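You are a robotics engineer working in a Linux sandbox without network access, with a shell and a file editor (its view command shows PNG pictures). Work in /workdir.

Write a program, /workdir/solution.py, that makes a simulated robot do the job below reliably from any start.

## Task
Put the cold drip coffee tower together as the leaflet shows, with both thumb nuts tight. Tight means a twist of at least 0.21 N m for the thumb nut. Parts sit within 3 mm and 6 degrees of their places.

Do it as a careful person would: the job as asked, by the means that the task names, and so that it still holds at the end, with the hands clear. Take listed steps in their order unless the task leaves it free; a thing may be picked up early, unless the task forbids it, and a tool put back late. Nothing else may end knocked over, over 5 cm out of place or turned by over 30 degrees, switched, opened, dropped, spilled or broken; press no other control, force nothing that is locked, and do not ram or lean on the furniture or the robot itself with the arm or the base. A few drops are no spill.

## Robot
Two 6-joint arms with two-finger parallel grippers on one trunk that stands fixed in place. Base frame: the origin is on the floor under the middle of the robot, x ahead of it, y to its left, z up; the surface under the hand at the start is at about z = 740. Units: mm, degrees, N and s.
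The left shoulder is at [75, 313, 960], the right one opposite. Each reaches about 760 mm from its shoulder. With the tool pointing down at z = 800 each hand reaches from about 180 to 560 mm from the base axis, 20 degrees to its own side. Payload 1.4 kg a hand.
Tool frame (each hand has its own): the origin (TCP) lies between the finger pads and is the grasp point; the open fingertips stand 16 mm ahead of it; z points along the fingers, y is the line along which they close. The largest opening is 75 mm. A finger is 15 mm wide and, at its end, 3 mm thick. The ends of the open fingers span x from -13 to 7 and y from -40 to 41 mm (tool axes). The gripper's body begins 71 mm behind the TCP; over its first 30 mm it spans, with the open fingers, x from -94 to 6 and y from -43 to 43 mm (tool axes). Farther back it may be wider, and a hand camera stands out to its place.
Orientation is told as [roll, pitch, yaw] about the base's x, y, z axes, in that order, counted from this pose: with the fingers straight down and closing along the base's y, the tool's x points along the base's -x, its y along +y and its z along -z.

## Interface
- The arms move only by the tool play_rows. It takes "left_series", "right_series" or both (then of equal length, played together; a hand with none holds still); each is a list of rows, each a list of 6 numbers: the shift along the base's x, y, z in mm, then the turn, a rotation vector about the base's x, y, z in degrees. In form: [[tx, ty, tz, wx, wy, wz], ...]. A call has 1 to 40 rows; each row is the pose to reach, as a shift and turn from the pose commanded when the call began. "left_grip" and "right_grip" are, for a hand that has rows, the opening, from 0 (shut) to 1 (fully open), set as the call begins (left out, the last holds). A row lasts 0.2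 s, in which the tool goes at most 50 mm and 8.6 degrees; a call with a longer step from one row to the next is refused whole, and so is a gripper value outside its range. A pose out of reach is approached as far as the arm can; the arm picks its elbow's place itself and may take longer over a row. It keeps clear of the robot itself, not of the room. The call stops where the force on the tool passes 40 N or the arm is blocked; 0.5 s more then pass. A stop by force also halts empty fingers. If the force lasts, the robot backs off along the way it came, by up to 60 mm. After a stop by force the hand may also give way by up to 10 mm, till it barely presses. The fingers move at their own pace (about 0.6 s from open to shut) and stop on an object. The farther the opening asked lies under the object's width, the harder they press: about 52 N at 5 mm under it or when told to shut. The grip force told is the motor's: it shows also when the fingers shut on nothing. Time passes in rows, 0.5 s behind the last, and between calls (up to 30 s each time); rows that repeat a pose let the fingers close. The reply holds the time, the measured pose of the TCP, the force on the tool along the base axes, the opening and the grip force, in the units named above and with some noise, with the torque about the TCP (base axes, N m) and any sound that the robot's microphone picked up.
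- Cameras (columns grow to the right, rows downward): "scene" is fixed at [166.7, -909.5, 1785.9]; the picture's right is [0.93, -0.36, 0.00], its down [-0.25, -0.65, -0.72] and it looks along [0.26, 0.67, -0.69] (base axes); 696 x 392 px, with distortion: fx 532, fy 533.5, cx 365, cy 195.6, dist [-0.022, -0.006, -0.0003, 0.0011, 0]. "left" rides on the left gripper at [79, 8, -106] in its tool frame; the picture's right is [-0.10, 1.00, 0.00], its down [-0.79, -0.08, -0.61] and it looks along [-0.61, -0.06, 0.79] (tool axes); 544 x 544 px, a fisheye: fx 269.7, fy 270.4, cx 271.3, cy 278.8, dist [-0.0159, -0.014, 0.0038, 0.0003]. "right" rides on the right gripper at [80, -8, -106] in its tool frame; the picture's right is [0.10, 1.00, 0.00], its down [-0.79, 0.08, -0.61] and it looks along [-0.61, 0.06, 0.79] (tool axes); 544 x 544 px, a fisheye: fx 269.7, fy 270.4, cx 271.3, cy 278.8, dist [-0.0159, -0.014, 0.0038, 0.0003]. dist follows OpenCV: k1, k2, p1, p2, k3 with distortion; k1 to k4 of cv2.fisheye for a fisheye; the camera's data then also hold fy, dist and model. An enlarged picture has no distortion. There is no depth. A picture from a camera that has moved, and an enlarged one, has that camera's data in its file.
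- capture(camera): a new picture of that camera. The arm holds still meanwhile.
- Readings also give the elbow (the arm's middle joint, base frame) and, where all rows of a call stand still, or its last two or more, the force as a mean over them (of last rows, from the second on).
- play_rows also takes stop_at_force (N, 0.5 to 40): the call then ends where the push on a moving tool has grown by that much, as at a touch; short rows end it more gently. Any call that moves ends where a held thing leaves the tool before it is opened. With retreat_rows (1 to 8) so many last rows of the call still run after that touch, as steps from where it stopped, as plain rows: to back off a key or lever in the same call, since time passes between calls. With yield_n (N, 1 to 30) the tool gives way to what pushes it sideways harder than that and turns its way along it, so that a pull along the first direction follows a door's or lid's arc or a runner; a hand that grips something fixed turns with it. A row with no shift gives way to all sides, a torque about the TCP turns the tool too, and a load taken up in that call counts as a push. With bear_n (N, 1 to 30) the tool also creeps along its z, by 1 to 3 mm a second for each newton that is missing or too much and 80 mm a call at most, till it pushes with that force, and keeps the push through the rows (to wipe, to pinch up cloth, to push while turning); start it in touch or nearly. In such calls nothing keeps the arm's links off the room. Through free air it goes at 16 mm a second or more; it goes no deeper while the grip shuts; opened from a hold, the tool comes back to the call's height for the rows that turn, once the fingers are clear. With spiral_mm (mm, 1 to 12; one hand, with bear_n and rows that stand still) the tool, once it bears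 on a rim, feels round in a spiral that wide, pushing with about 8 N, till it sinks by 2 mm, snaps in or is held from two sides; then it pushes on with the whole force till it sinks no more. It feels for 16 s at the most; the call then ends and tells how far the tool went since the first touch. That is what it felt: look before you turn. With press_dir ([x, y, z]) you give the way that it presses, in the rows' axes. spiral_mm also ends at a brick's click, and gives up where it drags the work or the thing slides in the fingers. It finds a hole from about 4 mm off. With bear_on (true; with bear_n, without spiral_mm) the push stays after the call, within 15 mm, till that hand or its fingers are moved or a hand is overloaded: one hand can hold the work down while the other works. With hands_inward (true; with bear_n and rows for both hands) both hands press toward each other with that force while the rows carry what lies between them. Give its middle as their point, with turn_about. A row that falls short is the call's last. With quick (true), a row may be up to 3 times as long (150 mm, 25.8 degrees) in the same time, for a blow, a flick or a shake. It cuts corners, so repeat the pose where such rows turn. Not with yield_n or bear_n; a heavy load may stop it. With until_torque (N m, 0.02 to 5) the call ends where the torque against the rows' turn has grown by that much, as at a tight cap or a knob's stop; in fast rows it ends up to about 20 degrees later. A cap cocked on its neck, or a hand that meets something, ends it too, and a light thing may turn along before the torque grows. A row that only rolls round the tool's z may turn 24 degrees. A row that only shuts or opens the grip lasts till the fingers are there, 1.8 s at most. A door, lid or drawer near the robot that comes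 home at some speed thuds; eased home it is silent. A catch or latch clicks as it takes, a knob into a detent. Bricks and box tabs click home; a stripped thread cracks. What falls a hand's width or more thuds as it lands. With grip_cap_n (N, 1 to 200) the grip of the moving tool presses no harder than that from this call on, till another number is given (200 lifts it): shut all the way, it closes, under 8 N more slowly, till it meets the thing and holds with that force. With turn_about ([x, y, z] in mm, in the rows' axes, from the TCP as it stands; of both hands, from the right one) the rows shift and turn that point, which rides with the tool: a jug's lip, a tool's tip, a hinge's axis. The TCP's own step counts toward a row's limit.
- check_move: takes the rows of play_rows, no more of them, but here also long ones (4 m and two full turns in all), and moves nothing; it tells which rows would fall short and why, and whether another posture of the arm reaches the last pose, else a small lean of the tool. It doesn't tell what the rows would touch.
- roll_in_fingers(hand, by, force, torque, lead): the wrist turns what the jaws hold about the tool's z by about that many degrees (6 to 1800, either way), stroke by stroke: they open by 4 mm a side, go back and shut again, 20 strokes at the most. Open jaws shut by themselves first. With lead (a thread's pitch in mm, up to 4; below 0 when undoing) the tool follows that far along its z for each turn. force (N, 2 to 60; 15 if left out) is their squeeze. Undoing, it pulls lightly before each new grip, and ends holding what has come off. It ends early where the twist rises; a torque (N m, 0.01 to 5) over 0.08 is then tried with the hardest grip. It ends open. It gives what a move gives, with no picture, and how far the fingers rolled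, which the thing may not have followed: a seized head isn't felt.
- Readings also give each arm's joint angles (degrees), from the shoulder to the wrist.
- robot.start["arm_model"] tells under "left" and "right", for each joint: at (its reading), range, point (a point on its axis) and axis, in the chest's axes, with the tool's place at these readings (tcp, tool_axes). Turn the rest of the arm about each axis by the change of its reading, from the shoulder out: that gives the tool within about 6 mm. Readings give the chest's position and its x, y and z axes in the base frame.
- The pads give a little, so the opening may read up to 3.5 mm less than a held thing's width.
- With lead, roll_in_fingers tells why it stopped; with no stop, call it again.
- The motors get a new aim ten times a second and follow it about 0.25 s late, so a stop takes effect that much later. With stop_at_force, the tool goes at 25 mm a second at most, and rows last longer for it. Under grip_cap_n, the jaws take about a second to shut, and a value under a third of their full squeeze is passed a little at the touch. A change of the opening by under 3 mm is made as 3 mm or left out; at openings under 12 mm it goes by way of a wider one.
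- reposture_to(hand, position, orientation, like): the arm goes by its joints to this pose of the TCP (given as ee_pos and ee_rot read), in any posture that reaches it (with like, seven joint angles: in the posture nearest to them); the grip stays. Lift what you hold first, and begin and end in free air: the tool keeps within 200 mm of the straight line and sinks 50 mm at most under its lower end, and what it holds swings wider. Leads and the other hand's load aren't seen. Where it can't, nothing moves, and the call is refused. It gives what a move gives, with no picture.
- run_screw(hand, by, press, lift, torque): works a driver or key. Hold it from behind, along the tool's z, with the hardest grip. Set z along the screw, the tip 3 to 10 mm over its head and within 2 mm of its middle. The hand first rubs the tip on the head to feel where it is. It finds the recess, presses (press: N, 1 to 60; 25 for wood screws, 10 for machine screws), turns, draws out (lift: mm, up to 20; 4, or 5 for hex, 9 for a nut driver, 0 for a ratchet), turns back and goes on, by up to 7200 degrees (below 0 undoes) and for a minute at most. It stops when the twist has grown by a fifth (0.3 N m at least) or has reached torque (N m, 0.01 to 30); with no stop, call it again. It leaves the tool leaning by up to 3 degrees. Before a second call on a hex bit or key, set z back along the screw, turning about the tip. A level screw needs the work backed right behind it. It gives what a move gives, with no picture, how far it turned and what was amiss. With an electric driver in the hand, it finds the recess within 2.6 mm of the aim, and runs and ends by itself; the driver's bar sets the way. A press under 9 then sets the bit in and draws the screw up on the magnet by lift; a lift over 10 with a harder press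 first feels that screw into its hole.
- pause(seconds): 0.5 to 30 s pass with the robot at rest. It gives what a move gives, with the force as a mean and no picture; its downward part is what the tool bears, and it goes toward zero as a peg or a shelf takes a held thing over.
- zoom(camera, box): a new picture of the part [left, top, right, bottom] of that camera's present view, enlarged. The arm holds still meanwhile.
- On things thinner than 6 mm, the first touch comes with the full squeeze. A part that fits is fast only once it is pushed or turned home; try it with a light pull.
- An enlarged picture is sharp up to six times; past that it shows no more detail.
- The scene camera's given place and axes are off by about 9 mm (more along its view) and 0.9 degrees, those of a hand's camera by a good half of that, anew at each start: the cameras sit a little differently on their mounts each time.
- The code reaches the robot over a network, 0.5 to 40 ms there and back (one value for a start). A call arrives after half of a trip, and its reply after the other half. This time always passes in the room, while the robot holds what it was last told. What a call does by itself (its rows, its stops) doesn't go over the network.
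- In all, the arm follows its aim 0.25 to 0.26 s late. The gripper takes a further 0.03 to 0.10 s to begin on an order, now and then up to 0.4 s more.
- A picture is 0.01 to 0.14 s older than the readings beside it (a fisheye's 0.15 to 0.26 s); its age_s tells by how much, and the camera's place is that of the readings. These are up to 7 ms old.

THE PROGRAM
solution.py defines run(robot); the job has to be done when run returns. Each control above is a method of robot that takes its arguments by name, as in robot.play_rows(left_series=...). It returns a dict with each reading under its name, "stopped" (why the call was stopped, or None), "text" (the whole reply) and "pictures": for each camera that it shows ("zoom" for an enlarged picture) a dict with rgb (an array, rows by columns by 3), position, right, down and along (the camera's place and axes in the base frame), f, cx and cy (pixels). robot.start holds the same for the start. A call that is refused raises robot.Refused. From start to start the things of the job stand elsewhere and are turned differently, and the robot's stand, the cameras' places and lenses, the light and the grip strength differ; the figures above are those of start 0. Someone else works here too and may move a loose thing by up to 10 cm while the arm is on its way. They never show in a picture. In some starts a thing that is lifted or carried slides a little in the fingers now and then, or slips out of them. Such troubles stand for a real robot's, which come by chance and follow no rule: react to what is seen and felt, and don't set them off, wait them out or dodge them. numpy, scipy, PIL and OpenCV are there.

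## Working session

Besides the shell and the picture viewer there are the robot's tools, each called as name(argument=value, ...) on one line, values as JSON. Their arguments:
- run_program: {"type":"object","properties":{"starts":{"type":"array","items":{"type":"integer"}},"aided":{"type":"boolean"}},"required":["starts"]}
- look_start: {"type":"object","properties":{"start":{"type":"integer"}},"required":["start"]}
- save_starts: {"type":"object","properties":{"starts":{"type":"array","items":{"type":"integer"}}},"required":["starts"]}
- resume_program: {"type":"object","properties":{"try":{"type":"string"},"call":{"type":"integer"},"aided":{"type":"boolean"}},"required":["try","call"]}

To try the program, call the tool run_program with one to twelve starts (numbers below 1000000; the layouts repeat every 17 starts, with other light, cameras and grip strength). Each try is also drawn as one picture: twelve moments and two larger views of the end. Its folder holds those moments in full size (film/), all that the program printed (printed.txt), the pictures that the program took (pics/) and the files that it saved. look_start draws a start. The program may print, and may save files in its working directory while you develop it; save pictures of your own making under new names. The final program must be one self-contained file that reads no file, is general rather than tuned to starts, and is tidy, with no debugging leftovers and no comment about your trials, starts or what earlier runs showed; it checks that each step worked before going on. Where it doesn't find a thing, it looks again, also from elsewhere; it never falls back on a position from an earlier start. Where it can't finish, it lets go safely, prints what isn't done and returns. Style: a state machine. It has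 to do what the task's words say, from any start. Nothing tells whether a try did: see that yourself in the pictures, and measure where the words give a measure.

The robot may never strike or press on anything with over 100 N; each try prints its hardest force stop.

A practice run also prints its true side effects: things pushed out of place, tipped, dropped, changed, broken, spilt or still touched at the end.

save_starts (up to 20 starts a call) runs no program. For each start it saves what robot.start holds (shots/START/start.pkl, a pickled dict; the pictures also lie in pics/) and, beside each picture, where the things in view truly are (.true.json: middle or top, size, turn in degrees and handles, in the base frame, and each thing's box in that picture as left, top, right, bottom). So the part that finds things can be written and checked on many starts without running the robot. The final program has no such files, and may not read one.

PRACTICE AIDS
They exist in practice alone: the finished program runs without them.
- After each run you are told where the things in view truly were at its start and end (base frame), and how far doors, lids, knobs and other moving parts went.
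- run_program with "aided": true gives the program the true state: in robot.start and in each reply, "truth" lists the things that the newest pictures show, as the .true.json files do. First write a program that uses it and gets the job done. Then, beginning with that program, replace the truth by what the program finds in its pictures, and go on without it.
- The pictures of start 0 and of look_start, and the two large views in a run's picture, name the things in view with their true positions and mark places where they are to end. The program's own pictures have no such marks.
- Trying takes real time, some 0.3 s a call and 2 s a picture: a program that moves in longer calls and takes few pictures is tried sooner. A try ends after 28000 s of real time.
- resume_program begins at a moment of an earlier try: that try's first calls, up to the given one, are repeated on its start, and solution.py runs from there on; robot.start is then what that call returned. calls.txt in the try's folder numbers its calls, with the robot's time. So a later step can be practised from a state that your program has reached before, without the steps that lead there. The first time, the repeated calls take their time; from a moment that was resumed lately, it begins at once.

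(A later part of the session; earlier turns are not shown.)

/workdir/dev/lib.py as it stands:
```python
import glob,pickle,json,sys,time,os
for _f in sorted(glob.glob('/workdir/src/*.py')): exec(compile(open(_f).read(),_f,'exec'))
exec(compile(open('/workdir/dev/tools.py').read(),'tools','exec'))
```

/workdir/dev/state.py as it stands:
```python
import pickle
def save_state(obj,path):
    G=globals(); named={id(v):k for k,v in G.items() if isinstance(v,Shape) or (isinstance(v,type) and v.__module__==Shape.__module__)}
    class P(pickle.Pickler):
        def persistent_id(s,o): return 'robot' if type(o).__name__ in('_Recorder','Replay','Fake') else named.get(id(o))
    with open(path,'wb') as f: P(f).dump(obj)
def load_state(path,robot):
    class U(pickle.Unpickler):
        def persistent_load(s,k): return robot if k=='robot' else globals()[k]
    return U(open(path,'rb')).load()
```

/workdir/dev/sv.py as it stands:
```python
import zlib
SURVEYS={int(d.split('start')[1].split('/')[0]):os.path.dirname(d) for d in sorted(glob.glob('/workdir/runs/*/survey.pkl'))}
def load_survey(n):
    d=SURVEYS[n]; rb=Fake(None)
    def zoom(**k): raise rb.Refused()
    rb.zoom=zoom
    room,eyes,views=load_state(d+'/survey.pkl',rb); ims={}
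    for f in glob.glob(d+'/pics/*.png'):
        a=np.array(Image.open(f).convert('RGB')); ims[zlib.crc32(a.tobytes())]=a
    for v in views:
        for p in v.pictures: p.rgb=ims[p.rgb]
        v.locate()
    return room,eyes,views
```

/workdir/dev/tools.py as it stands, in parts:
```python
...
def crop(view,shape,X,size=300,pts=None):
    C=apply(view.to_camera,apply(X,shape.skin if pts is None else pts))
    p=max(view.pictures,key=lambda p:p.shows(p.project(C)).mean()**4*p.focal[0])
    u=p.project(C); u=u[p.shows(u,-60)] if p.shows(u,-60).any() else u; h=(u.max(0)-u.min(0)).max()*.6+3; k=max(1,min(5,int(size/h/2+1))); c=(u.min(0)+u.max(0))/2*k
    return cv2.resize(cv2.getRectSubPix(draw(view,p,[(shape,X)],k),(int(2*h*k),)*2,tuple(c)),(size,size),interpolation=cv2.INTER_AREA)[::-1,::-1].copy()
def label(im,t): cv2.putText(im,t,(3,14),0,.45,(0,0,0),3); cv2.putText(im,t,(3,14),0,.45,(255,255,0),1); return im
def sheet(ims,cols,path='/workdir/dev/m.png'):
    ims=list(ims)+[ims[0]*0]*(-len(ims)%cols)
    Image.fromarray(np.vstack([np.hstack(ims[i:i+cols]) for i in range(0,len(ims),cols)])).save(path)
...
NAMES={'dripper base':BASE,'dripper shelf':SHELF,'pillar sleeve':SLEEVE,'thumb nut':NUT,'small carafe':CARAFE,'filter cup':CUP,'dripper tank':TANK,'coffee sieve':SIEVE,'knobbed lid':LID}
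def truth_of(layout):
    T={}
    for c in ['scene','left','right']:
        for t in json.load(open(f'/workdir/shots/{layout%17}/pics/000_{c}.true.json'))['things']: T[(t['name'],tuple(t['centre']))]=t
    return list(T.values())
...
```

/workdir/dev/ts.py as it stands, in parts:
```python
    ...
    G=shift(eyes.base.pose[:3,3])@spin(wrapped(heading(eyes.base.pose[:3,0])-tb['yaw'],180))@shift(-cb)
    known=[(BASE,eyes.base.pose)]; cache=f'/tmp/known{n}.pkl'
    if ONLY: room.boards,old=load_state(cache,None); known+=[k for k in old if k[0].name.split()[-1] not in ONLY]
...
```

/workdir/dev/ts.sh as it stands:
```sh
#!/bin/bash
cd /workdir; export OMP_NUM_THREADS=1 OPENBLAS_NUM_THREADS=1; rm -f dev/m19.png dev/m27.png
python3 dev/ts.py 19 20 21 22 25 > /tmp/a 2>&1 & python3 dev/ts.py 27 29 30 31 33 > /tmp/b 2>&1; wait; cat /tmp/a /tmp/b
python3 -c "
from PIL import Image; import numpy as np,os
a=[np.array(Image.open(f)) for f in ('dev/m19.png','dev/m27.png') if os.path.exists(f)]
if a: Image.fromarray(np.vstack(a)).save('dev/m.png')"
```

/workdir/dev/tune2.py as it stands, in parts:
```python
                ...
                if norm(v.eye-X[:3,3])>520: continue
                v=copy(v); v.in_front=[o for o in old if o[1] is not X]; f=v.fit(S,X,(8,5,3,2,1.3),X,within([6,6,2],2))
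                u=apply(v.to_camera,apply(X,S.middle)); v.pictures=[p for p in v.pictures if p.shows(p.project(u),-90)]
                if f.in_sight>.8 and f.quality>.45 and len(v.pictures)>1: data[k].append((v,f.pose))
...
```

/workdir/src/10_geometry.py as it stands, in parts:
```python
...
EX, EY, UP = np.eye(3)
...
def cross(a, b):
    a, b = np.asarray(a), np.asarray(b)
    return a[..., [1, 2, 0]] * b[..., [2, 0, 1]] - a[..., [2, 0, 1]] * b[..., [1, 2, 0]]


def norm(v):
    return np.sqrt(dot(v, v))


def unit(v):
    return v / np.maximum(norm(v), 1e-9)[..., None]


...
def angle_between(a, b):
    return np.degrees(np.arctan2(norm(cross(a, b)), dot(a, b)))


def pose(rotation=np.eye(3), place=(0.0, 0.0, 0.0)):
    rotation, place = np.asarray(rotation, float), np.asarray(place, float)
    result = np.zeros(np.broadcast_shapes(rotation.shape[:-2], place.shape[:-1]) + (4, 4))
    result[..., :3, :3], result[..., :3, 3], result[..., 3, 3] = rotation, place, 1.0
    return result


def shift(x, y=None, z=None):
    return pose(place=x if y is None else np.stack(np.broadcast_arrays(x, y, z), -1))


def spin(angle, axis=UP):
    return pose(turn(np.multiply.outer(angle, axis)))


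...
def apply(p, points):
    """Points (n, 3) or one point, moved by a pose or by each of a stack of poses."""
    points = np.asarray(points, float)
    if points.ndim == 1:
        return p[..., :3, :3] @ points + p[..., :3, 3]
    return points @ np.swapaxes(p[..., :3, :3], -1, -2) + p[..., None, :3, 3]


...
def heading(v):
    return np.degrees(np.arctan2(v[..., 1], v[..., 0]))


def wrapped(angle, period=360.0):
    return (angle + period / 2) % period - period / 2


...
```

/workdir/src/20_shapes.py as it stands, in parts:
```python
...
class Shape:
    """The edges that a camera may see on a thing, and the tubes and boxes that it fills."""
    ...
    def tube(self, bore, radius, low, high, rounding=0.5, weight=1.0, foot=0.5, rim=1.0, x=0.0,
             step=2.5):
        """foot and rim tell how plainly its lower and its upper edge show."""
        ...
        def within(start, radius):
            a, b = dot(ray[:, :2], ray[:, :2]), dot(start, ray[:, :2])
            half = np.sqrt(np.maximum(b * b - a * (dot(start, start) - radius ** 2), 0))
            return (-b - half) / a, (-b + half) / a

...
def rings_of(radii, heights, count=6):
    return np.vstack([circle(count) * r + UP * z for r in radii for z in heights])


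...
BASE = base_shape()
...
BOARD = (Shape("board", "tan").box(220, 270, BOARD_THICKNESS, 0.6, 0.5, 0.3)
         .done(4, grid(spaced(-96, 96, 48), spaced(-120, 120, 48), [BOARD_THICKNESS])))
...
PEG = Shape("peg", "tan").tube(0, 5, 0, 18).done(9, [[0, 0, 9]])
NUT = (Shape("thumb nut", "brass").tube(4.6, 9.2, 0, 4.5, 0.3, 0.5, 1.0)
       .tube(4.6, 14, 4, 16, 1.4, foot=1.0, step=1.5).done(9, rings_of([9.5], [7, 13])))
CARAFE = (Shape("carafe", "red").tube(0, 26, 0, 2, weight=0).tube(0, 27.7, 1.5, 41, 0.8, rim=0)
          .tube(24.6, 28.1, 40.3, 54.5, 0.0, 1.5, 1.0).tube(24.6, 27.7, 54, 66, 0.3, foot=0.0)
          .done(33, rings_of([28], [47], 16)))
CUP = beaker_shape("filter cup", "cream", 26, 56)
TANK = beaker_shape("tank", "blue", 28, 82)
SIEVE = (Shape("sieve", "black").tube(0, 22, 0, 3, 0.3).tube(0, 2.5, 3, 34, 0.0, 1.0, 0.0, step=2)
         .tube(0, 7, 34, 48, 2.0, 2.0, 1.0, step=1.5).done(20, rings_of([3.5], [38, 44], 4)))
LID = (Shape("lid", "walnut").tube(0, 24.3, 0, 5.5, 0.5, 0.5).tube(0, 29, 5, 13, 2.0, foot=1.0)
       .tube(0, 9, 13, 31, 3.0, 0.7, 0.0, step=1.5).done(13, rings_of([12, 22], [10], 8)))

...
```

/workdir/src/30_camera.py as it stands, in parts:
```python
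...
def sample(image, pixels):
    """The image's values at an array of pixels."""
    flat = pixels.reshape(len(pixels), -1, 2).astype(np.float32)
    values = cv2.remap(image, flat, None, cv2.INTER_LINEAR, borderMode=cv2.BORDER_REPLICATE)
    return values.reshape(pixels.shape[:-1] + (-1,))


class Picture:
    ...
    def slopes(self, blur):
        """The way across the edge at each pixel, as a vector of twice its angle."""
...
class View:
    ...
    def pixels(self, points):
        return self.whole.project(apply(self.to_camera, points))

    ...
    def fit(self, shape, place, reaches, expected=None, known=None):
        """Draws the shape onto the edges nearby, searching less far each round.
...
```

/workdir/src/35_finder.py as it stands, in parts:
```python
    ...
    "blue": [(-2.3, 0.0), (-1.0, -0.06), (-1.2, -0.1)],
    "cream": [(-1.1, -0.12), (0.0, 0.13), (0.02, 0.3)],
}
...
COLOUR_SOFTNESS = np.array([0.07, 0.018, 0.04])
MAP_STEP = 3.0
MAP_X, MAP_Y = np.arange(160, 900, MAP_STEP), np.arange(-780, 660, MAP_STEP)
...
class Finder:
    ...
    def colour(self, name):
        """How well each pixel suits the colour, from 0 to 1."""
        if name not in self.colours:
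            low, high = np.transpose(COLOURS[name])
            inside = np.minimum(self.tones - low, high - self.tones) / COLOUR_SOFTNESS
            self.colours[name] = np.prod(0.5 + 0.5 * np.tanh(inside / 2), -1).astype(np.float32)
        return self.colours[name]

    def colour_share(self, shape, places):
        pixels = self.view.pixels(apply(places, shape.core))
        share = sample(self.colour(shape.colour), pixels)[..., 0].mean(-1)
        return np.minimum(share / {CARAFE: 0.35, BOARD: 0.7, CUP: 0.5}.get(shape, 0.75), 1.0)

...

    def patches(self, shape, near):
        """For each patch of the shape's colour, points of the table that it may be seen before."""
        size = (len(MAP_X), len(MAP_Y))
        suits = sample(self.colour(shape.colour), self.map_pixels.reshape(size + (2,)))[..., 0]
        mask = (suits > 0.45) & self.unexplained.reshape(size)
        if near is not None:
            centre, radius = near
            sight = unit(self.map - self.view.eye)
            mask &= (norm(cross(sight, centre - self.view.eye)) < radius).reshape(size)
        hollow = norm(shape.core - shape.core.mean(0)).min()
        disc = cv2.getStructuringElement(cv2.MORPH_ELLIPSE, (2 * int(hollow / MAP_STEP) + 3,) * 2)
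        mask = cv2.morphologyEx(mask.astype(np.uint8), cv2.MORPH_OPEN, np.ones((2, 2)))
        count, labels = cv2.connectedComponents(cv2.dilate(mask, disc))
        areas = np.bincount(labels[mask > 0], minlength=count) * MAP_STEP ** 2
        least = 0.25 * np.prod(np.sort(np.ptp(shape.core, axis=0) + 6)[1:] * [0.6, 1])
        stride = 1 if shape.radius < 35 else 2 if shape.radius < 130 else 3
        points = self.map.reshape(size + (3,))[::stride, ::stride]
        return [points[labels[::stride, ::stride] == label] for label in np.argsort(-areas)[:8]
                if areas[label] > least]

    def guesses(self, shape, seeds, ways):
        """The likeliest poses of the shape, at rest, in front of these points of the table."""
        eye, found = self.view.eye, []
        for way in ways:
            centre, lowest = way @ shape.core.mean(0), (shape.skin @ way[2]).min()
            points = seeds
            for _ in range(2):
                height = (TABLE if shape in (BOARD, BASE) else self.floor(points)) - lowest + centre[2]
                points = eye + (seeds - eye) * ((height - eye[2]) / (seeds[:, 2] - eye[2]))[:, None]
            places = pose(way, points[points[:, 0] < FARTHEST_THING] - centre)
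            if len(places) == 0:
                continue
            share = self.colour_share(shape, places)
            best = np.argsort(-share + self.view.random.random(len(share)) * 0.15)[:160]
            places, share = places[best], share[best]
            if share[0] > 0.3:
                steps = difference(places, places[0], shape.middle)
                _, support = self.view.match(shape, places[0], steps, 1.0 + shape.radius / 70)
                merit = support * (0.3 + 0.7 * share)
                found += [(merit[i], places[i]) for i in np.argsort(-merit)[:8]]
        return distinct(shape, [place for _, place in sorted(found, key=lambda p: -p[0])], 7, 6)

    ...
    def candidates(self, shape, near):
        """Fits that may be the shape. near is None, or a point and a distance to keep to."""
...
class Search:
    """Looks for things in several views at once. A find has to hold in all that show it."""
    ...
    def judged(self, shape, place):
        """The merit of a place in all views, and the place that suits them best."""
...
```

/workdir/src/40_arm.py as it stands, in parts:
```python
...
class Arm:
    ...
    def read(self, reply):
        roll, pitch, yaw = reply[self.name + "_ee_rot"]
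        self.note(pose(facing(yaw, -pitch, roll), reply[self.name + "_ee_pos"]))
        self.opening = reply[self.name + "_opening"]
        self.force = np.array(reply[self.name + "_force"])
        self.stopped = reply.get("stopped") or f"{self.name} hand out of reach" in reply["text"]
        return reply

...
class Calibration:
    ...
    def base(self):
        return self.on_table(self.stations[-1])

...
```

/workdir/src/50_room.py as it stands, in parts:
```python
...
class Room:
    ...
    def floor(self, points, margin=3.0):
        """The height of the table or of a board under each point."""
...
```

```bash
cd /workdir && cat src/75_base.py src/80_nuts.py dev/x3.py dev/x5.py dev/tools.py
```

```text
# ----------------------------------------------------------------------------------------------
# Sliding the base to where both arms can work on the top of the tower.
# ----------------------------------------------------------------------------------------------

WORK_PLACE = np.array([320.0, 0.0, 90.0])
WORK_LEEWAY = np.array([18.0, 22.0, 9.0])
TRAIL = 132.0
PULL_HEIGHT, PULL_OPENING = 85.0, 36.0


def off_work_place(stations):
    """How far the base is from the work place; up to 1 is near enough."""
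    off = stations - WORK_PLACE
    off[..., 2] = wrapped(off[..., 2], 180)
    return norm(off / WORK_LEEWAY)


def dragged(stations, rod, ends, count=12):
    """Where the base passes while one of its rods is pulled straight to the given places.

    A point near the other rod trails behind. Also tells how much of the way is a push.
    """
    way = hinge(stations[..., 2], 2)[..., :2, 0] * rod
    start = stations[..., :2] + ROD_X * way
    step, passed, pushed = (ends - start) / count, [], 0.0
    for i in range(1, count + 1):
        pushed = pushed + np.maximum(-dot(step, way), 0)
        way = unit(way * TRAIL + step)
        passed.append(np.concatenate([start + i * step - ROD_X * way,
                                      heading(way * rod)[..., None]], -1))
    return np.stack(passed, -2), pushed


class BaseMover:
    def __init__(self, room, hands):
        self.room, self.hands = room, hands

    def pulls(self, base):
        """Pulls, as a rod and the stations passed, in the order of how well a second one ends."""
        room = self.room
        free = room.free_table([base]).reshape(len(MAP_X), len(MAP_Y))
        rim = np.array([p for p in grid(spaced(-100, 100, 25), spaced(-55, 55, 28), [0])
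                        if abs(p[0]) == 100 or abs(p[1]) == 55])

        def cost(passed, pushed):
            cells = (apply(Calibration.on_table(passed[..., 1::2, :]), rim)[..., :2]
                     - [MAP_X[0], MAP_Y[0]]) / MAP_STEP
            i, j = np.moveaxis(np.clip(cells, 0, np.array(free.shape) - 1).astype(int), -1, 0)
            return np.maximum(14 - free[i, j].min(-1), 0).sum(-1) / 25 + pushed / 60

        here = np.r_[base.pose[:2, 3], heading(base.pose[:3, 0])]
        firsts = grid(spaced(260, 420, 16), spaced(-150, 150, 17))
        seconds = np.vstack([grid([-16, 0, 16], [-30, -10, 10, 30]) + WORK_PLACE[:2] + [0, y]
                             for y in (-ROD_X, ROD_X)])
        found = []
        for rod in (1, -1):
            passed, pushed = dragged(here, rod, firsts)
            then, pushed_then = dragged(passed[:, None, -1], -rod, seconds)
            rest = (cost(then, pushed_then) + off_work_place(then[..., -1, :])).min(1) + 0.7
            total = cost(passed, pushed) + np.minimum(rest, off_work_place(passed[:, -1]))
            found += [(value, rod, np.vstack([here, way])) for value, way in zip(total, passed)]
        return [pull[1:] for pull in sorted(found, key=lambda pull: pull[0])]

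    def hand_way(self, arm, base, rod, stations):
        """The cost and the poses of a hand that leads the rod through these stations."""
        places, here = Calibration.on_table(stations), base.pose
        points = apply(places, [ROD_X * rod, 0, PULL_HEIGHT])
        course = heading(points - arm.stand)
        best = np.inf, None
        for at_start, at_end in grid(*[[0, -20, 20, -40, 40]] * 2):
            tools = pose(facing(course + np.linspace(at_start, at_end, len(course)), 70), points)
            tools = drawn_back(tools, 3)
            joints = arm.solve(np.vstack([drawn_back(tools[[0, -1]], 26), tools[::2]]))
            cost = strain(joints).max()
            for row, place in zip(joints, np.vstack([places[[0, -1]], places[::2]])):
                if cost < best[0]:
                    base.pose = place
                    gap = Space(self.room, arm, PULL_OPENING, alone=True).gaps(row[None])[0]
                    cost = max(cost, strain(joints).max() + 12 / min(gap, 10) if gap > 4 else np.inf)
            if cost < best[0]:
                best = cost, tools
        base.pose = here
        return best

    def pull(self, base):
        """Makes one pull toward the work place."""
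        for rod, stations in self.pulls(base)[:40]:
            (cost, tools), arm = min(((self.hand_way(arm, base, rod, stations), arm)
                                      for arm in self.room.arms), key=lambda pair: pair[0][0])
            if tools is not None:
                break
        else:
            raise Setback("no way to slide the base")
        log('pull', arm.name, rod, cost, stations[0], stations[-1])
        hands, planned = self.hands, base.pose
        hands.park(arm.twin)
        hands.go(arm, drawn_back(tools[0], 30), PULL_OPENING)
        fit = hands.eyes.refit_near(View(arm), base, 6, 0.6)
        error = difference(fit.pose, planned, [ROD_X * rod, 0, PULL_HEIGHT])
        log('near', fit.quality, fit.in_sight, error)
        take = shift(*error[:2], 0) @ tools[0]
        arm.settle(drawn_back(take, 26), 3)
        arm.slide(take, 0.3)
        arm.aim = arm.reading
        arm.grip(0, grip_cap_n=25)
        log('gripped', arm.opening, difference(arm.tool, take))
        arm.follow(arm.solve(tools[1:]), 0.25)
        log('pulled', difference(arm.tool, tools[-1]), arm.force)
        arm.slide(nudged(arm.tool, difference(tools[-1], arm.tool) * [1, 1, 0, 0, 0, 0]), 0.2)
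        log('pulled', difference(arm.tool, tools[-1]), arm.force, arm.opening)
        arm.slide(arm.tool, 0.3, lag=pushing(0))
        arm.grip(PULL_OPENING, grip_cap_n=200)
        base.pose = shift(*difference(arm.tool, tools[-1])[:2], 0) @ Calibration.on_table(stations[-1])
        hands.eyes.pushed = 500.0
        log('expected', base.pose[:2, 3], heading(base.pose[:3, 0]))
        arm.slide(drawn_back(arm.tool, 26), 0.4)
        arm.slide(raised(arm.tool, 160), 0.7)
        hands.park(arm)
# ----------------------------------------------------------------------------------------------
# Screwing on the thumb nuts. The hand leans so far that its wrist stands over the rod.
# ----------------------------------------------------------------------------------------------

NUT_PITCH, NUT_OPENING = 15.0, 44.0


def about_rod(seat, angles):
    """The turns about the upright line through the seat."""
    return shift(seat) @ spin(angles) @ shift(-seat)


class NutTurner:
    def __init__(self, room, hands):
        self.room, self.hands = room, hands

    @staticmethod
    def stroke_from(arm, tool, seat):
        """The poses of the longest clockwise stroke that the joints allow, this one among them."""
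        tools = about_rod(seat, np.arange(180, -180, -3)) @ tool
        joints = arm.solve(np.stack([tools, raised(tools, 25)]))
        good = (joint_room(joints) > 5).all(0) & (np.abs(joints[0, :, 5]) < 100)
        middle = np.where(good, np.abs(joints[0, :, 5]), np.inf).argmin()
        tools, good = (np.roll(a, len(good) // 2 - middle, 0) for a in (tools, good))
        runs = np.cumsum(~good)
        return tools[good & (runs == runs[len(good) // 2])]
NAMES={'dripper base':BASE,'dripper shelf':SHELF,'pillar sleeve':SLEEVE,'thumb nut':NUT,'small carafe':CARAFE,'filter cup':CUP,'dripper tank':TANK,'coffee sieve':SIEVE,'knobbed lid':LID}
def seed(robot,room):
    seen=set()
    for t in robot.start['truth']:
        k=(t['name'],tuple(t['centre']))
        if k in seen: continue
        seen.add(k)
        if t['name'] in NAMES and NAMES[t['name']] is not BASE:
            S=NAMES[t['name']]; room.things.append(Thing(S,shift(t['centre'])@spin(t['yaw'])@shift(0,0,-S.height/2)))
def go(room,arm,tool,opening=None):
    path=room.route(arm,arm.solve(tool),opening)
    if path is None: log('no route'); raise RuntimeError('no route')
    return arm.follow(path,**({} if opening is None else {'opening':opening}))
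def begin(robot):
    arms=[Arm(robot,'left'),Arm(robot,'right')]; room=Room(arms); eyes=Eyes(room); seed(robot,room)
    for a in arms:
        p=a.tool[:3,3]
        a.follow(np.linspace(a.joints,a.solve(pose(facing(0,20),[p[0]+10,p[1],1025])),12))
    for a in arms:
        for i,(x,y,c,p) in enumerate([(345,110,-15,20),(370,330,0,20)]):
            a.follow(np.linspace(a.joints,a.solve(pose(facing(c*a.side,p),[x,y*a.side,1020])),30))
            v=View(a)
            if i==0: eyes.sight_fingers(v)
            f=eyes.search_base(v)
            if f: eyes.learn_from_base(v,f)
        room.boards+=[f.pose for f in Finder(v,table_white(v),room.floor,[(BASE,eyes.base.pose)]+[(BOARD,b) for b in room.boards]).find(BOARD,False)]
    log('boards',[b[:3,3] for b in room.boards])
    return arms,room,eyes

STEPS=[(CARAFE,None,0,22,7.4),(SLEEVE,None,72,22,204),(SLEEVE,None,72,22,204),(SHELF,None,0,108,118),(CUP,SHELF,0,-10,22),(SIEVE,CUP,0,26,30),(SLEEVE,None,72,120,106),(SLEEVE,None,72,120,106),(SHELF,None,0,206,20)]
def prepare(robot):
    arms,room,eyes=begin(robot); pl=Planner(room); base=eyes.base; hands=Hands(room,eyes)
    tb=[t for t in robot.start['truth'] if t['name']=='dripper base'][0]; off=shift(*(base.pose[:2,3]-tb['centre'][:2]),0)
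    for t in room.things:
        if t is not base: t.pose=off@t.pose
    mover=BaseMover(room,hands)
    for _ in range(4):
        if off_work_place(eyes.calibration.stations[-1])<1: break
        mover.pull(base)
        for i,a in enumerate(arms):
            hands.go(a,pose(facing(-35*a.side,30),[290,150*a.side,1040])); v=View(a); f=eyes.search_base(v); eyes.learn_from_base(v,f); hands.park(a)
    return hands,{None:base},0
RESUME=None
def run(robot):
    hands,done,k=load_state(RESUME,robot) if RESUME else prepare(robot)
    room,eyes=hands.room,hands.eyes; arms=room.arms; arms[0].twin,arms[1].twin=arms[::-1]; pl=Planner(room)
    for k,(S,on,x,z,entry) in list(enumerate(STEPS))[k:]:
        checkpoint((hands,done,k))
        sup=done[on]; goals=[Goal(sup.pose@shift(xx,0,z),entry+7) for xx in {x,-x}]
        goals=[g for g in goals if not any(t.fitted and t.shape is S and norm(t.pose[:3,3]-g.pose[:3,3])<10 for t in room.things)]
        plans=[(pl.plan(t,goals,GRIPS[S],arms),t) for t in room.things if t.shape is S and not t.fitted]
        p,t=min((pt for pt in plans if pt[0]),key=lambda pt:pt[0].cost); goal=p.goal; offset=(inverse(sup.pose)@goal.pose)[:3,3]
        log('=====',S.name,p.cost,p.arm.solve(p.put))
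        hands.take(t,p); a=p.arm
        hover=raised(nearest_turn(S,goal.pose,p.put@t.in_hand),entry+7)@inverse(t.in_hand)
        hands.go(a,raised(hover,18))
        place=hands.line_up(a,sup,offset,entry+6)
        hands.lower(a,place,entry)
        hands.let_go(a,p.grip)
        t.pose=nearest_turn(S,goal.pose@inverse(goal.pose)@sup.pose@shift(offset),t.pose); t.fitted=True; done[S]=t
        if S in (SLEEVE,SHELF): eyes.frame=eyes.frame.joined(S,offset)
        vs=[eyes.view_of_tower(a.twin),eyes.view_of_tower(a)]; f=eyes.measure(vs,t,3,2); log('check',f.quality,f.in_sight,difference(f.pose,t.pose))
    checkpoint((hands,done,len(STEPS)))
STEPS+=[(NUT,None,72,218,8),(NUT,None,72,218,8),(TANK,SHELF,0,-10,22),(LID,TANK,0,77,5)]
def moment(a): return np.array(_calls[-1][2][a.name+'_moment'])
def screw(hands,a,t,place):
    eyes=hands.eyes; seat=place[:3,3]; carry=a.lag
    for h in (11,8,5,2):
        a.slide(hands.tool_for(a,raised(place,h)),0.2,lag=np.r_[a.lag[:2],carry[2],a.lag[3:]])
        log('nut down',h,hands.height_over(a,place),a.lag-carry,a.force)
    vs=[eyes.view_of_tower(a.twin),eyes.view_of_tower(a)][::-1]; eyes.measure_held(vs,2,3); log('seen',hands.height_over(a,place))
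    tools=NutTurner.stroke_from(a,hands.tool_for(a,raised(place,3)),seat); i=norm(difference(tools,a.tool)).argmin(); tools=tools[i:]
    for part in np.array_split(np.arange(len(tools)),4):
        ok=a.follow(a.solve(tools[part]),0.4,lag=carry,until_torque=0.15)
        log('first',3*part[-1],ok,hands.height_over(a,place),a.lag-carry,a.force,moment(a)*100)
        if not ok: break
    a.slide(a.tool,0.3,lag=pushing(0)); a.grip(NUT_OPENING); t.pose=a.tool@t.in_hand; t.in_hand=a.held=None
    tool=pose(facing(0,NUT_PITCH),seat+UP*11.5)@shift(0,0,-10); tools=NutTurner.stroke_from(a,tool,seat); log('stroke',3*len(tools))
    for n in range(18):
        f=eyes.measure([eyes.view_of_tower(a.twin)],t,2.5,3); log('nut at',f.quality,f.in_sight,f.pose[:3,3]-seat,angle_between(f.pose[:3,2],UP))
        if f.quality>.5: t.pose=shift(*seat[:2],f.pose[2,3])
        i=norm(difference(tools,a.tool)).argmin()
        a.follow(a.solve(tools[:i+1][::-1]),1,lag=pushing(0)); a.settle(tools[0],1.2,2); a.aim=a.reading
        a.grip(0,grip_cap_n=14); log(' gripped',a.opening,difference(a.tool,tools[0]),moment(a)*100)
        ok=a.follow(a.solve(tools),0.6,until_torque=0.1); i=norm(difference(tools,a.tool)).argmin()
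        log('stroke',n,ok,3*i,difference(a.tool,tools[i])[:3],a.lag,a.force,moment(a)*100)
        if not ok:
            if len(tools)-i<10:
                a.grip(NUT_OPENING); a.follow(a.solve(tools[i-15:i+1][::-1])); i-=15
            a.aim=a.reading; a.grip(0,grip_cap_n=200); t0=a.tool; m0=moment(a)
            for k in range(25):
                a.play(np.array([nudged(a.aim,[0,0,0,0,0,-1.],[0,0,10])]*2))
                log(' tighten',k,difference(a.tool,t0)[5]*10,a.lag[5]*10,a.force,(moment(a)-m0)*100)
                if abs((moment(a)-m0)[2])>0.36: break
            a.slide(a.tool,0.3,lag=pushing(0)); a.grip(NUT_OPENING)
            if k<24: break
        else: a.slide(a.tool,0.3,lag=pushing(0)); a.grip(NUT_OPENING)
    a.grip(NUT_OPENING,grip_cap_n=200); a.slide(raised(a.tool,25))
def run(robot):
    hands,done,k=load_state(RESUME,robot) if RESUME else prepare(robot)
    room,eyes=hands.room,hands.eyes; arms=room.arms; arms[0].twin,arms[1].twin=arms[::-1]; eyes.base.pose=eyes.calibration.base(); pl=Planner(room)
    for k,(S,on,x,z,entry) in list(enumerate(STEPS))[k:]:
        checkpoint((hands,done,k))
        sup=done[on]; goals=[Goal(sup.pose@shift(xx,0,z),entry+7) for xx in {x,-x}]
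        goals=[g for g in goals if not any(t.fitted and t.shape is S and norm(t.pose[:3,3]-g.pose[:3,3])<10 for t in room.things)]
        grips=GRIPS[S] if S is not NUT else GRIPS[S][:3]
        plans=[(pl.plan(t,goals,grips,arms),t) for t in room.things if t.shape is S and not t.fitted]
        if not any(p for p,t in plans): log('no plan',S.name); continue
        p,t=min((pt for pt in plans if pt[0]),key=lambda pt:pt[0].cost); goal=p.goal; offset=(inverse(sup.pose)@goal.pose)[:3,3]
        log('=====',S.name,p.cost,p.arm.solve(p.put))
        hands.take(t,p); a=p.arm
        hover=raised(nearest_turn(S,goal.pose,p.put@t.in_hand),entry+7)@inverse(t.in_hand)
        if S is NUT: hover=NutTurner.stroke_from(a,hover,goal.pose[:3,3])[1]
        hands.go(a,raised(hover,18))
        place=hands.line_up(a,sup,offset,entry+6)
        if S is NUT: screw(hands,a,t,place)
        else:
            hands.lower(a,place,entry)
            hands.let_go(a,p.grip)
        t.pose=nearest_turn(S,sup.pose@shift(offset),t.pose); t.fitted=True; done[S]=t
        if S in (SLEEVE,SHELF): eyes.frame=eyes.frame.joined(S,offset)
        vs=[eyes.view_of_tower(a.twin),eyes.view_of_tower(a)]; f=eyes.measure(vs,t,3,2); log('check',f.quality,f.in_sight,difference(f.pose,t.pose))
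    checkpoint((hands,done,len(STEPS)))
from PIL import Image
import pickle,time,json,os
np.set_printoptions(precision=2,suppress=True,linewidth=200)
def draw(view,pic,items,scale=1,gamma=.8):
    im=cv2.resize((255*(pic.rgb/255.)**gamma).astype(np.uint8),None,fx=scale,fy=scale,interpolation=cv2.INTER_CUBIC)
    for shape,X in items:
        o,_=view.outline(shape,X)
        if len(o.points)==0: continue
        u=(pic.project(apply(view.to_camera,o.points))+.5)*scale-.5
        for p,w in zip(u,o.weight):
            if np.abs(p).max()<5000: cv2.circle(im,(int(p[0]*16),int(p[1]*16)),14,(0,255,0) if w>.6 else (255,0,255),-1,cv2.LINE_AA,4)
    return im
def crop(view,shape,X,size=300,pts=None):
    C=apply(view.to_camera,apply(X,shape.skin if pts is None else pts))
    p=max(view.pictures,key=lambda p:p.shows(p.project(C)).mean()**4*p.focal[0])
    u=p.project(C); u=u[p.shows(u,-60)] if p.shows(u,-60).any() else u; h=(u.max(0)-u.min(0)).max()*.6+3; k=max(1,min(5,int(size/h/2+1))); c=(u.min(0)+u.max(0))/2*k
    return cv2.resize(cv2.getRectSubPix(draw(view,p,[(shape,X)],k),(int(2*h*k),)*2,tuple(c)),(size,size),interpolation=cv2.INTER_AREA)[::-1,::-1].copy()
def label(im,t): cv2.putText(im,t,(3,14),0,.45,(0,0,0),3); cv2.putText(im,t,(3,14),0,.45,(255,255,0),1); return im
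def sheet(ims,cols,path='/workdir/dev/m.png'):
    ims=list(ims)+[ims[0]*0]*(-len(ims)%cols)
    Image.fromarray(np.vstack([np.hstack(ims[i:i+cols]) for i in range(0,len(ims),cols)])).save(path)
class Fake:
    class Refused(Exception): pass
    def __init__(s,start): s.start=start
def reading(hand,M,opening=75):
    e=Rotation.from_matrix(M[:3,:3]@np.diag([-1.,1,-1])).as_euler('xyz',degrees=True)
    return {hand+'_ee_pos':M[:3,3],hand+'_ee_rot':e,hand+'_opening':opening,hand+'_force':[0,0,0]}
class Replay:
    """gives back a recorded try's replies in order"""
    class Refused(Exception): pass
    def __init__(s,run):
        s.dir=f'/workdir/runs/{run}'; st,s.calls=pickle.load(open(s.dir+'/calls.pkl','rb')); s.i=0
        s.files={}
        for f in sorted(os.listdir(s.dir+'/pics')):
            if f.endswith('.png'): s.files.setdefault(int(f.split('_')[0]),[]).append(f)
        s.files=dict(zip([0]*bool(st.get('pictures'))+[i+1 for i,c in enumerate(s.calls) if not isinstance(c[2],str) and c[2].get('pictures')],s.files.values()))
        s.start=s.load(st,0)
    def load(s,r,n):
        if r.get('pictures'):
            r=dict(r); r['pictures']={k:{**p,'rgb':np.array(Image.open(s.dir+'/pics/'+[f for f in s.files[n] if n or k in f][0]).convert('RGB'))} for k,p in r['pictures'].items()}
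        return r
    def __getattr__(s,name):
        def call(**kw):
            if s.i>=len(s.calls): raise EOFError
            n,k,r=s.calls[s.i]; s.i+=1
            assert n==name,(s.i,n,name)
            if isinstance(r,str): raise s.Refused(r)
            return s.load(r,s.i)
        return call
def log(*a): pass
NAMES={'dripper base':BASE,'dripper shelf':SHELF,'pillar sleeve':SLEEVE,'thumb nut':NUT,'small carafe':CARAFE,'filter cup':CUP,'dripper tank':TANK,'coffee sieve':SIEVE,'knobbed lid':LID}
def truth_of(layout):
    T={}
    for c in ['scene','left','right']:
        for t in json.load(open(f'/workdir/shots/{layout%17}/pics/000_{c}.true.json'))['things']: T[(t['name'],tuple(t['centre']))]=t
    return list(T.values())
def true_pose(t):
    if 'board' in t['name']: return BOARD,shift(*t['centre'][:2],740)@spin(t['yaw'])
    S=NAMES[t['name']]; return S,shift(t['centre'])@spin(t['yaw'])@shift(0,0,-S.height/2)
def start_view(s,hand):
    st=pickle.load(open(f'/workdir/shots/{s}/start.pkl','rb')); rb=Fake(st); rb.capture=lambda camera:st
    def zoom(**k): raise rb.Refused()
    rb.zoom=zoom
    return View(Arm(rb,hand))
exec(open('/workdir/dev/state.py').read())
def checkpoint(o): pass

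def replay_from(run_,call):
    """Replay of a run from its last checkpoint at or before the call; sets RESUME"""
    global RESUME
    d='/workdir/runs/'+run_; rp=Replay(run_); rp.first=0; RESUME=None
    if os.path.exists(d+'/from.txt'): RESUME=open(d+'/from.txt').read(); rp.first=int(RESUME.split('_')[-1][:-4])
    ns=[n for n in (int(f[6:-4]) for f in os.listdir(d) if f.startswith('state_')) if n<=call]
    if ns: RESUME=f'{d}/state_{max(ns)}.pkl'; rp.i=max(ns)-rp.first
    return rp
```

```bash
cd /workdir && sed -i 's/if isinstance(v,Shape) or/if (isinstance(v,Shape) and len(k)>2 and k.isupper()) or/' dev/state.py && export OMP_NUM_THREADS=1 OPENBLAS_NUM_THREADS=1 && sed -i '2a S=CUP' dev/tune2.py && sed -i 's/        S=globals()\[k\]; Xs=\[p for s,p in old if s is S\] or \[G@true_pose(t)\[1\] for t in T if NAMES.get(t\[.name.\]) is S and/        SS=globals()[k]; Xs=[p for s,p in old if s is SS] or [G@true_pose(t)[1] for t in T if NAMES.get(t["name"]) is SS and/; s/f=v.fit(S,X,(8,5,3,2,1.3)/f=v.fit(SS,X,(8,5,3,2,1.3)/; s/apply(X,S.middle)); v.pictures/apply(X,SS.middle)); v.pictures/' dev/tune2.py && (timeout 560 python3 dev/tune2.py CARAFE NUT SIEVE > /tmp/a 2>&1 & timeout 560 python3 dev/tune2.py TANK LID > /tmp/b 2>&1; wait; cat /tmp/a /tmp/b)
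```

```text
CARAFE 14 0.551 0.6 [40.7 50.9 28.1 27.7 24.6 66.   1.5]
NUT 22 0.729 0.747 [ 4.6  9.2  4.3 13.7 15.4  0.5]
SIEVE 18 0.748 0.791 [22.3  3.6  2.5  7.  32.5 48.   2. ]
TANK 8 0.672 0.674 [18.45 22.   28.   26.4  25.   82.    0.  ]
LID 13 0.622 0.671 [28.7  5.  13.6  2.   9.  29.8  5.4]
```

```bash
cd /workdir && python3 - <<'E'
import re
s=open('src/20_shapes.py').read()
s=s.replace('''NUT = (Shape("thumb nut", "brass").tube(4.6, 9.2, 0, 4.5, 0.3, 0.5, 1.0)
       .tube(4.6, 14, 4, 16, 1.4, foot=1.0, step=1.5)''','''NUT = (Shape("thumb nut", "brass").tube(4.6, 9.2, 0, 4.8, 0.3, 0.5, 1.0)
       .tube(4.6, 13.8, 4.3, 15.6, 0.7, foot=1.0, step=1.5)''')
s=s.replace('.tube(24.6, 28.1, 40.3, 54.5, 0.0, 1.5, 1.0).tube(24.6, 27.7, 54, 66','.tube(24.6, 28.1, 40.5, 51, 0.0, 1.5, 1.0).tube(24.6, 27.7, 50.5, 66').replace('rings_of([28], [47], 16)','rings_of([28], [46], 16)')
s=s.replace('''.tube(0, 22, 0, 3, 0.3).tube(0, 2.5, 3, 34, 0.0, 1.0, 0.0, step=2)
         .tube(0, 7, 34, 48,''','''.tube(0, 22.2, 0, 3.5, 0.3).tube(0, 2.5, 3, 33, 0.0, 1.0, 0.0, step=2)
         .tube(0, 7, 32.5, 48,''')
s=s.replace('''.tube(0, 29, 5, 13, 2.0, foot=1.0)
       .tube(0, 9, 13, 31, 3.0,''','''.tube(0, 28.8, 5, 13.5, 2.0, foot=1.0)
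       .tube(0, 9, 13, 30.2, 5.0,''')
open('src/20_shapes.py','w').write(s)
E
cat > /tmp/v.py <<'E'
exec(open('dev/lib.py').read()); exec(open('dev/sv.py').read())
ims=[]
for n,name in ((19,'filter cup'),(22,'filter cup'),(33,'filter cup'),(25,'filter cup'),(21,'small carafe'),(27,'small carafe')):
    room,eyes,views=load_survey(n); views=[v for i,v in enumerate(views) if i%4]
    T=truth_of(n); t=[t for t in T if t['name']==name][0]; c=np.array(t['centre'])
    print(n,t)
    for v in sorted(views,key=lambda v:norm(v.eye-c))[:3]:
        u=v.pixels(c); ims.append(label(cv2.resize(cv2.getRectSubPix(v.whole.rgb,(100,100),tuple(u)),(200,200),interpolation=cv2.INTER_CUBIC)[::-1,::-1].copy(),str(n)))
sheet(ims,6)
E
python3 /tmp/v.py
```

```text
19 {'name': 'filter cup', 'centre': [746.0, -234.0, 766.0], 'size': [52.0, 52.0, 56.0], 'yaw': -76.0, 'tilt': 70, 'foot_top_z': [723.0, 809.0], 'box': [319, 357, 334, 386]}
22 {'name': 'filter cup', 'centre': [643.0, -453.0, 766.0], 'size': [52.0, 52.0, 56.0], 'yaw': 18.0, 'tilt': 70, 'foot_top_z': [723.0, 809.0], 'box': [239, 335, 270, 362]}
33 {'name': 'filter cup', 'centre': [696.0, -263.0, 767.0], 'size': [52.0, 52.0, 56.0], 'yaw': -97.0, 'tilt': 70, 'foot_top_z': [722.0, 811.0], 'box': [296, 362, 321, 394]}
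25 {'name': 'filter cup', 'centre': [341.0, -326.0, 766.0], 'size': [52.0, 52.0, 56.0], 'yaw': -151.0, 'tilt': 70, 'foot_top_z': [728.0, 804.0], 'box': [364, 224, 406, 271]}
21 {'name': 'small carafe', 'centre': [508.0, -80.0, 781.0], 'size': [56.0, 56.0, 66.0], 'yaw': -72.0, 'tilt': 0, 'foot_top_z': [748.0, 814.0], 'box': [406, 269, 446, 315]}
27 {'name': 'small carafe', 'centre': [497.0, -372.0, 778.0], 'size': [56.0, 56.0, 66.0], 'yaw': -154.0, 'tilt': 14, 'foot_top_z': [738.0, 818.0], 'box': [322, 325, 342, 371]}
```

View /workdir/dev/m.png

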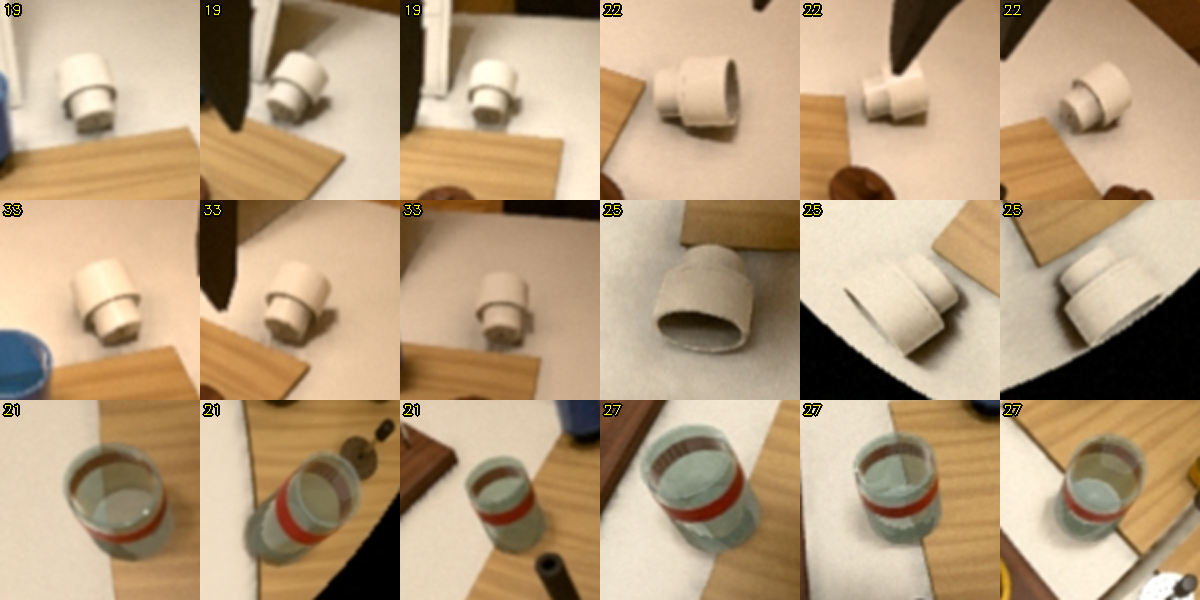

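```bash
cd /workdir && python3 - <<'E'
s=open('src/35_finder.py').read()
old=s[s.index('    def patches(self, shape, near):'):s.index('    def guesses(self')]
new='''    def patches(self, shape, near):
        """For each patch of the shape's colour, points of the table that it may be seen before."""
        size = (len(MAP_X), len(MAP_Y))
        pixels = self.map_pixels.reshape(size + (2,))
        mask = (sample(self.colour(shape.colour), pixels)[..., 0] > 0.45).astype(np.uint8)
        mask = cv2.morphologyEx(mask, cv2.MORPH_OPEN, np.ones((2, 2)))
        if shape is CUP:  # as pale as the table, so its edges have to give it away
            board = self.floor(self.map).reshape(size).astype(np.float32)
            rims = cv2.morphologyEx(board, cv2.MORPH_GRADIENT, np.ones((7, 7))) > 0
            mask &= (norm(sample(self.view.whole.slopes(1.0), pixels)) > 0.3) & ~rims
        mask &= self.unexplained.reshape(size)
        if near is not None:
            centre, radius = near
            sight = unit(self.map - self.view.eye)
            mask &= (norm(cross(sight, centre - self.view.eye)) < radius).reshape(size)
        hollow = norm(shape.core - shape.core.mean(0)).min()
        disc = cv2.getStructuringElement(cv2.MORPH_ELLIPSE, (2 * int(hollow / MAP_STEP) + 3,) * 2)
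        count, labels = cv2.connectedComponents(cv2.dilate(mask, disc))
        areas = np.bincount(labels[mask > 0], minlength=count) * MAP_STEP ** 2
        least = 0.15 * np.prod(np.sort(np.ptp(shape.core, axis=0) + 6)[1:]) * COVER.get(shape, 1.0) ** 2
        stride = 1 if shape.radius < 35 else 2 if shape.radius < 130 else 3
        points = self.map.reshape(size + (3,))[::stride, ::stride]
        return [points[labels[::stride, ::stride] == label] for label in np.argsort(-areas)[:8]
                if areas[label] > least]

'''
s=s.replace(old,new)
s=s.replace('return np.minimum(share / {CARAFE: 0.35, BOARD: 0.7, CUP: 0.5}.get(shape, 0.75), 1.0)','return np.minimum(share / (0.75 * COVER.get(shape, 1.0)), 1.0)')
s=s.replace('MAP_STEP = 3.0','COVER = {CARAFE: 0.45, CUP: 0.8}  # how much less of their colour these show than other things\nMAP_STEP = 3.0')
s=s.replace('"cream": [(-1.1, -0.12), (0.0, 0.13), (0.02, 0.3)]','"cream": [(-1.2, 0.3), (-0.03, 0.13), (-0.05, 0.3)]')
open('src/35_finder.py','w').write(s)
E
time timeout 570 bash -c "ONLY=carafe,cup dev/ts.sh"
```

```text
19 b2 |cara 48 |cup 50 30s
20 b2 |cara 56 |cup 66 26s
21 b2 |cara MISS |cup 50 29s
22 b2 |cara MISS |cup MISS 24s
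25 b2 |cara 49 |cup MISS 22s
Traceback (most recent call last):
  File "/workdir/dev/ts.py", line 9, in <module>
    if ONLY: room.boards,old=load_state(cache,None); known+=[k for k in old if k[0].name.split()[-1] not in ONLY]
                             ~~~~~~~~~~^^^^^^^^^^^^
  File "<string>", line 10, in load_state
  File "<string>", line 9, in persistent_load
KeyError: 'S'
real	2m11.908s
user	2m9.992s
sys	0m1.217s
```

```bash
cd /workdir && sed -i 's/^ORDER=/S=CUP; ORDER=/' dev/ts.py && cat > dev/td.py <<'E'
# td.py start SHAPE: why a thing is missed
exec(open('dev/lib.py').read()); exec(open('dev/sv.py').read()); S=CUP; ims=[]
for a in sys.argv[1:]:
    n,name=a.split(':'); n=int(n); SS=globals()[name]
    room,eyes,views=load_survey(n); views=[v for i,v in enumerate(views) if i%4]
    T=truth_of(n); tb=[t for t in T if t['name']=='dripper base'][0]; cb=np.r_[tb['centre'][:2],740]
    G=shift(eyes.base.pose[:3,3])@spin(wrapped(heading(eyes.base.pose[:3,0])-tb['yaw'],180))@shift(-cb)
    room.boards,old=load_state(f'/tmp/known{n}.pkl',None); known=[(BASE,eyes.base.pose)]+[k for k in old if k[0] is not SS]
    t=[t for t in T if NAMES.get(t['name']) is SS][0]; c=apply(G,t['centre']); se=Search(views,room.floor,known); best=[]
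    for f in se.finders:
        f.view.in_front=f.known; ps=f.patches(SS,None); u=f.view.pixels(c)
        cs=f.candidates(SS,None); ds=[(round(m,2),round(norm(apply(p,UP*SS.height/2)-c))) for m,p in cs]
        print(a,len(ps),[int(norm(f.view.pixels(p)-u).min()) for p in ps],ds); best+=[(norm(apply(p,UP*SS.height/2)-c),p) for m,p in cs]
    if best:
        m,p=se.judged(SS,min(best,key=first)[1]); print('judged',m,norm(apply(p,UP*SS.height/2)-c),angle_between(p[:3,2],UP),t['tilt'])
        for f in sorted(se.finders,key=lambda f:norm(f.view.eye-c))[:4]:
            ft=f.view.fit(SS,p,(2,1.3),p,within(2,2)); ims.append(label(crop(f.view,SS,p,220),f'{a} q{ft.quality:.2f} c{f.colour_share(SS,p[None])[0]:.2f} s{ft.in_sight:.2f}'))
sheet(ims,4)
E
python3 dev/td.py 21:CARAFE 22:CARAFE 22:CUP 25:CUP
```

```text
21:CARAFE 1 [1] [(np.float64(0.41), 17), (np.float64(0.54), 5), (np.float64(0.55), 10)]
21:CARAFE 1 [1] [(np.float64(0.63), 12), (np.float64(0.64), 12), (np.float64(0.64), 12)]
21:CARAFE 1 [0] [(np.float64(0.59), 6), (np.float64(0.59), 10), (np.float64(0.59), 6)]
21:CARAFE 0 [] []
21:CARAFE 1 [1] [(np.float64(0.46), 8), (np.float64(0.55), 6), (np.float64(0.57), 6)]
21:CARAFE 1 [1] [(np.float64(0.55), 4), (np.float64(0.56), 4), (np.float64(0.57), 4)]
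judged 0.391015754887716 2.543613003357607 0.4232879930559081 0
22:CARAFE 0 [] []
22:CARAFE 1 [0] [(np.float64(0.56), 9), (np.float64(0.56), 10), (np.float64(0.58), 10)]
22:CARAFE 1 [0] [(np.float64(0.6), 3), (np.float64(0.6), 2), (np.float64(0.61), 3)]
22:CARAFE 0 [] []
22:CARAFE 1 [0] [(np.float64(0.43), 25), (np.float64(0.56), 10), (np.float64(0.57), 9)]
22:CARAFE 1 [1] [(np.float64(0.44), 11), (np.float64(0.44), 19), (np.float64(0.54), 9)]
judged 0.32564331391006146 3.1711098328485487 0.4090449030833535 0
22:CUP 5 [29, 404, 256, 110, 47] [(np.float64(0.32), 405), (np.float64(0.32), 541), (np.float64(0.34), 351), (np.float64(0.37), 961), (np.float64(0.39), 947), (np.float64(0.38), 660), (np.float64(0.37), 543), (np.float64(0.43), 613), (np.float64(0.34), 260)]
22:CUP 5 [0, 142, 304, 142, 41] [(np.float64(0.42), 178), (np.float64(0.5), 98), (np.float64(0.51), 98), (np.float64(0.34), 976), (np.float64(0.35), 977), (np.float64(0.41), 962), (np.float64(0.38), 762), (np.float64(0.39), 737), (np.float64(0.4), 772), (np.float64(0.49), 318), (np.float64(0.5), 318)]
22:CUP 7 [0, 338, 174, 183, 304, 176, 285] [(np.float64(0.31), 637), (np.float64(0.39), 645)]
22:CUP 5 [65, 0, 41, 339, 318] [(np.float64(0.3), 29), (np.float64(0.4), 143), (np.float64(0.41), 157), (np.float64(0.42), 81)]
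22:CUP 5 [135, 50, 1, 176, 207] [(np.float64(0.32), 169), (np.float64(0.33), 179), (np.float64(0.49), 184), (np.float64(0.38), 173), (np.float64(0.41), 186), (np.float64(0.36), 382), (np.float64(0.38), 455)]
22:CUP 4 [0, 63, 313, 109] [(np.float64(0.33), 696), (np.float64(0.36), 695), (np.float64(0.33), 155), (np.float64(0.34), 148), (np.float64(0.4), 186)]
judged 0.19583976571098594 27.642221386696132 44.367152810220006 70
25:CUP 4 [106, 127, 435, 374] [(np.float64(0.3), 487), (np.float64(0.37), 476), (np.float64(0.33), 445)]
25:CUP 5 [20, 284, 6, 209, 144] [(np.float64(0.54), 359), (np.float64(0.54), 345), (np.float64(0.57), 273), (np.float64(0.33), 809), (np.float64(0.42), 829), (np.float64(0.34), 63), (np.float64(0.35), 49), (np.float64(0.42), 618), (np.float64(0.43), 625), (np.float64(0.43), 641)]
25:CUP 4 [17, 320, 236, 293] [(np.float64(0.42), 739), (np.float64(0.44), 735), (np.float64(0.37), 855)]
25:CUP 4 [1, 165, 411, 103] [(np.float64(0.32), 466), (np.float64(0.55), 153), (np.float64(0.4), 539), (np.float64(0.42), 504), (np.float64(0.43), 548), (np.float64(0.42), 780), (np.float64(0.43), 761), (np.float64(0.36), 242)]
25:CUP 5 [2, 189, 238, 193, 357] [(np.float64(0.3), 586), (np.float64(0.34), 643), (np.float64(0.63), 458), (np.float64(0.7), 446), (np.float64(0.44), 955), (np.float64(0.45), 955), (np.float64(0.54), 930), (np.float64(0.38), 238), (np.float64(0.42), 234), (np.float64(0.4), 565), (np.float64(0.42), 585), (np.float64(0.44), 447)]
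25:CUP 3 [2, 237, 153] [(np.float64(0.31), 426), (np.float64(0.33), 538), (np.float64(0.43), 387), (np.float64(0.46), 383), (np.float64(0.46), 386)]
judged 0.16016801014992785 51.380385866997536 72.93568809234306 70
```

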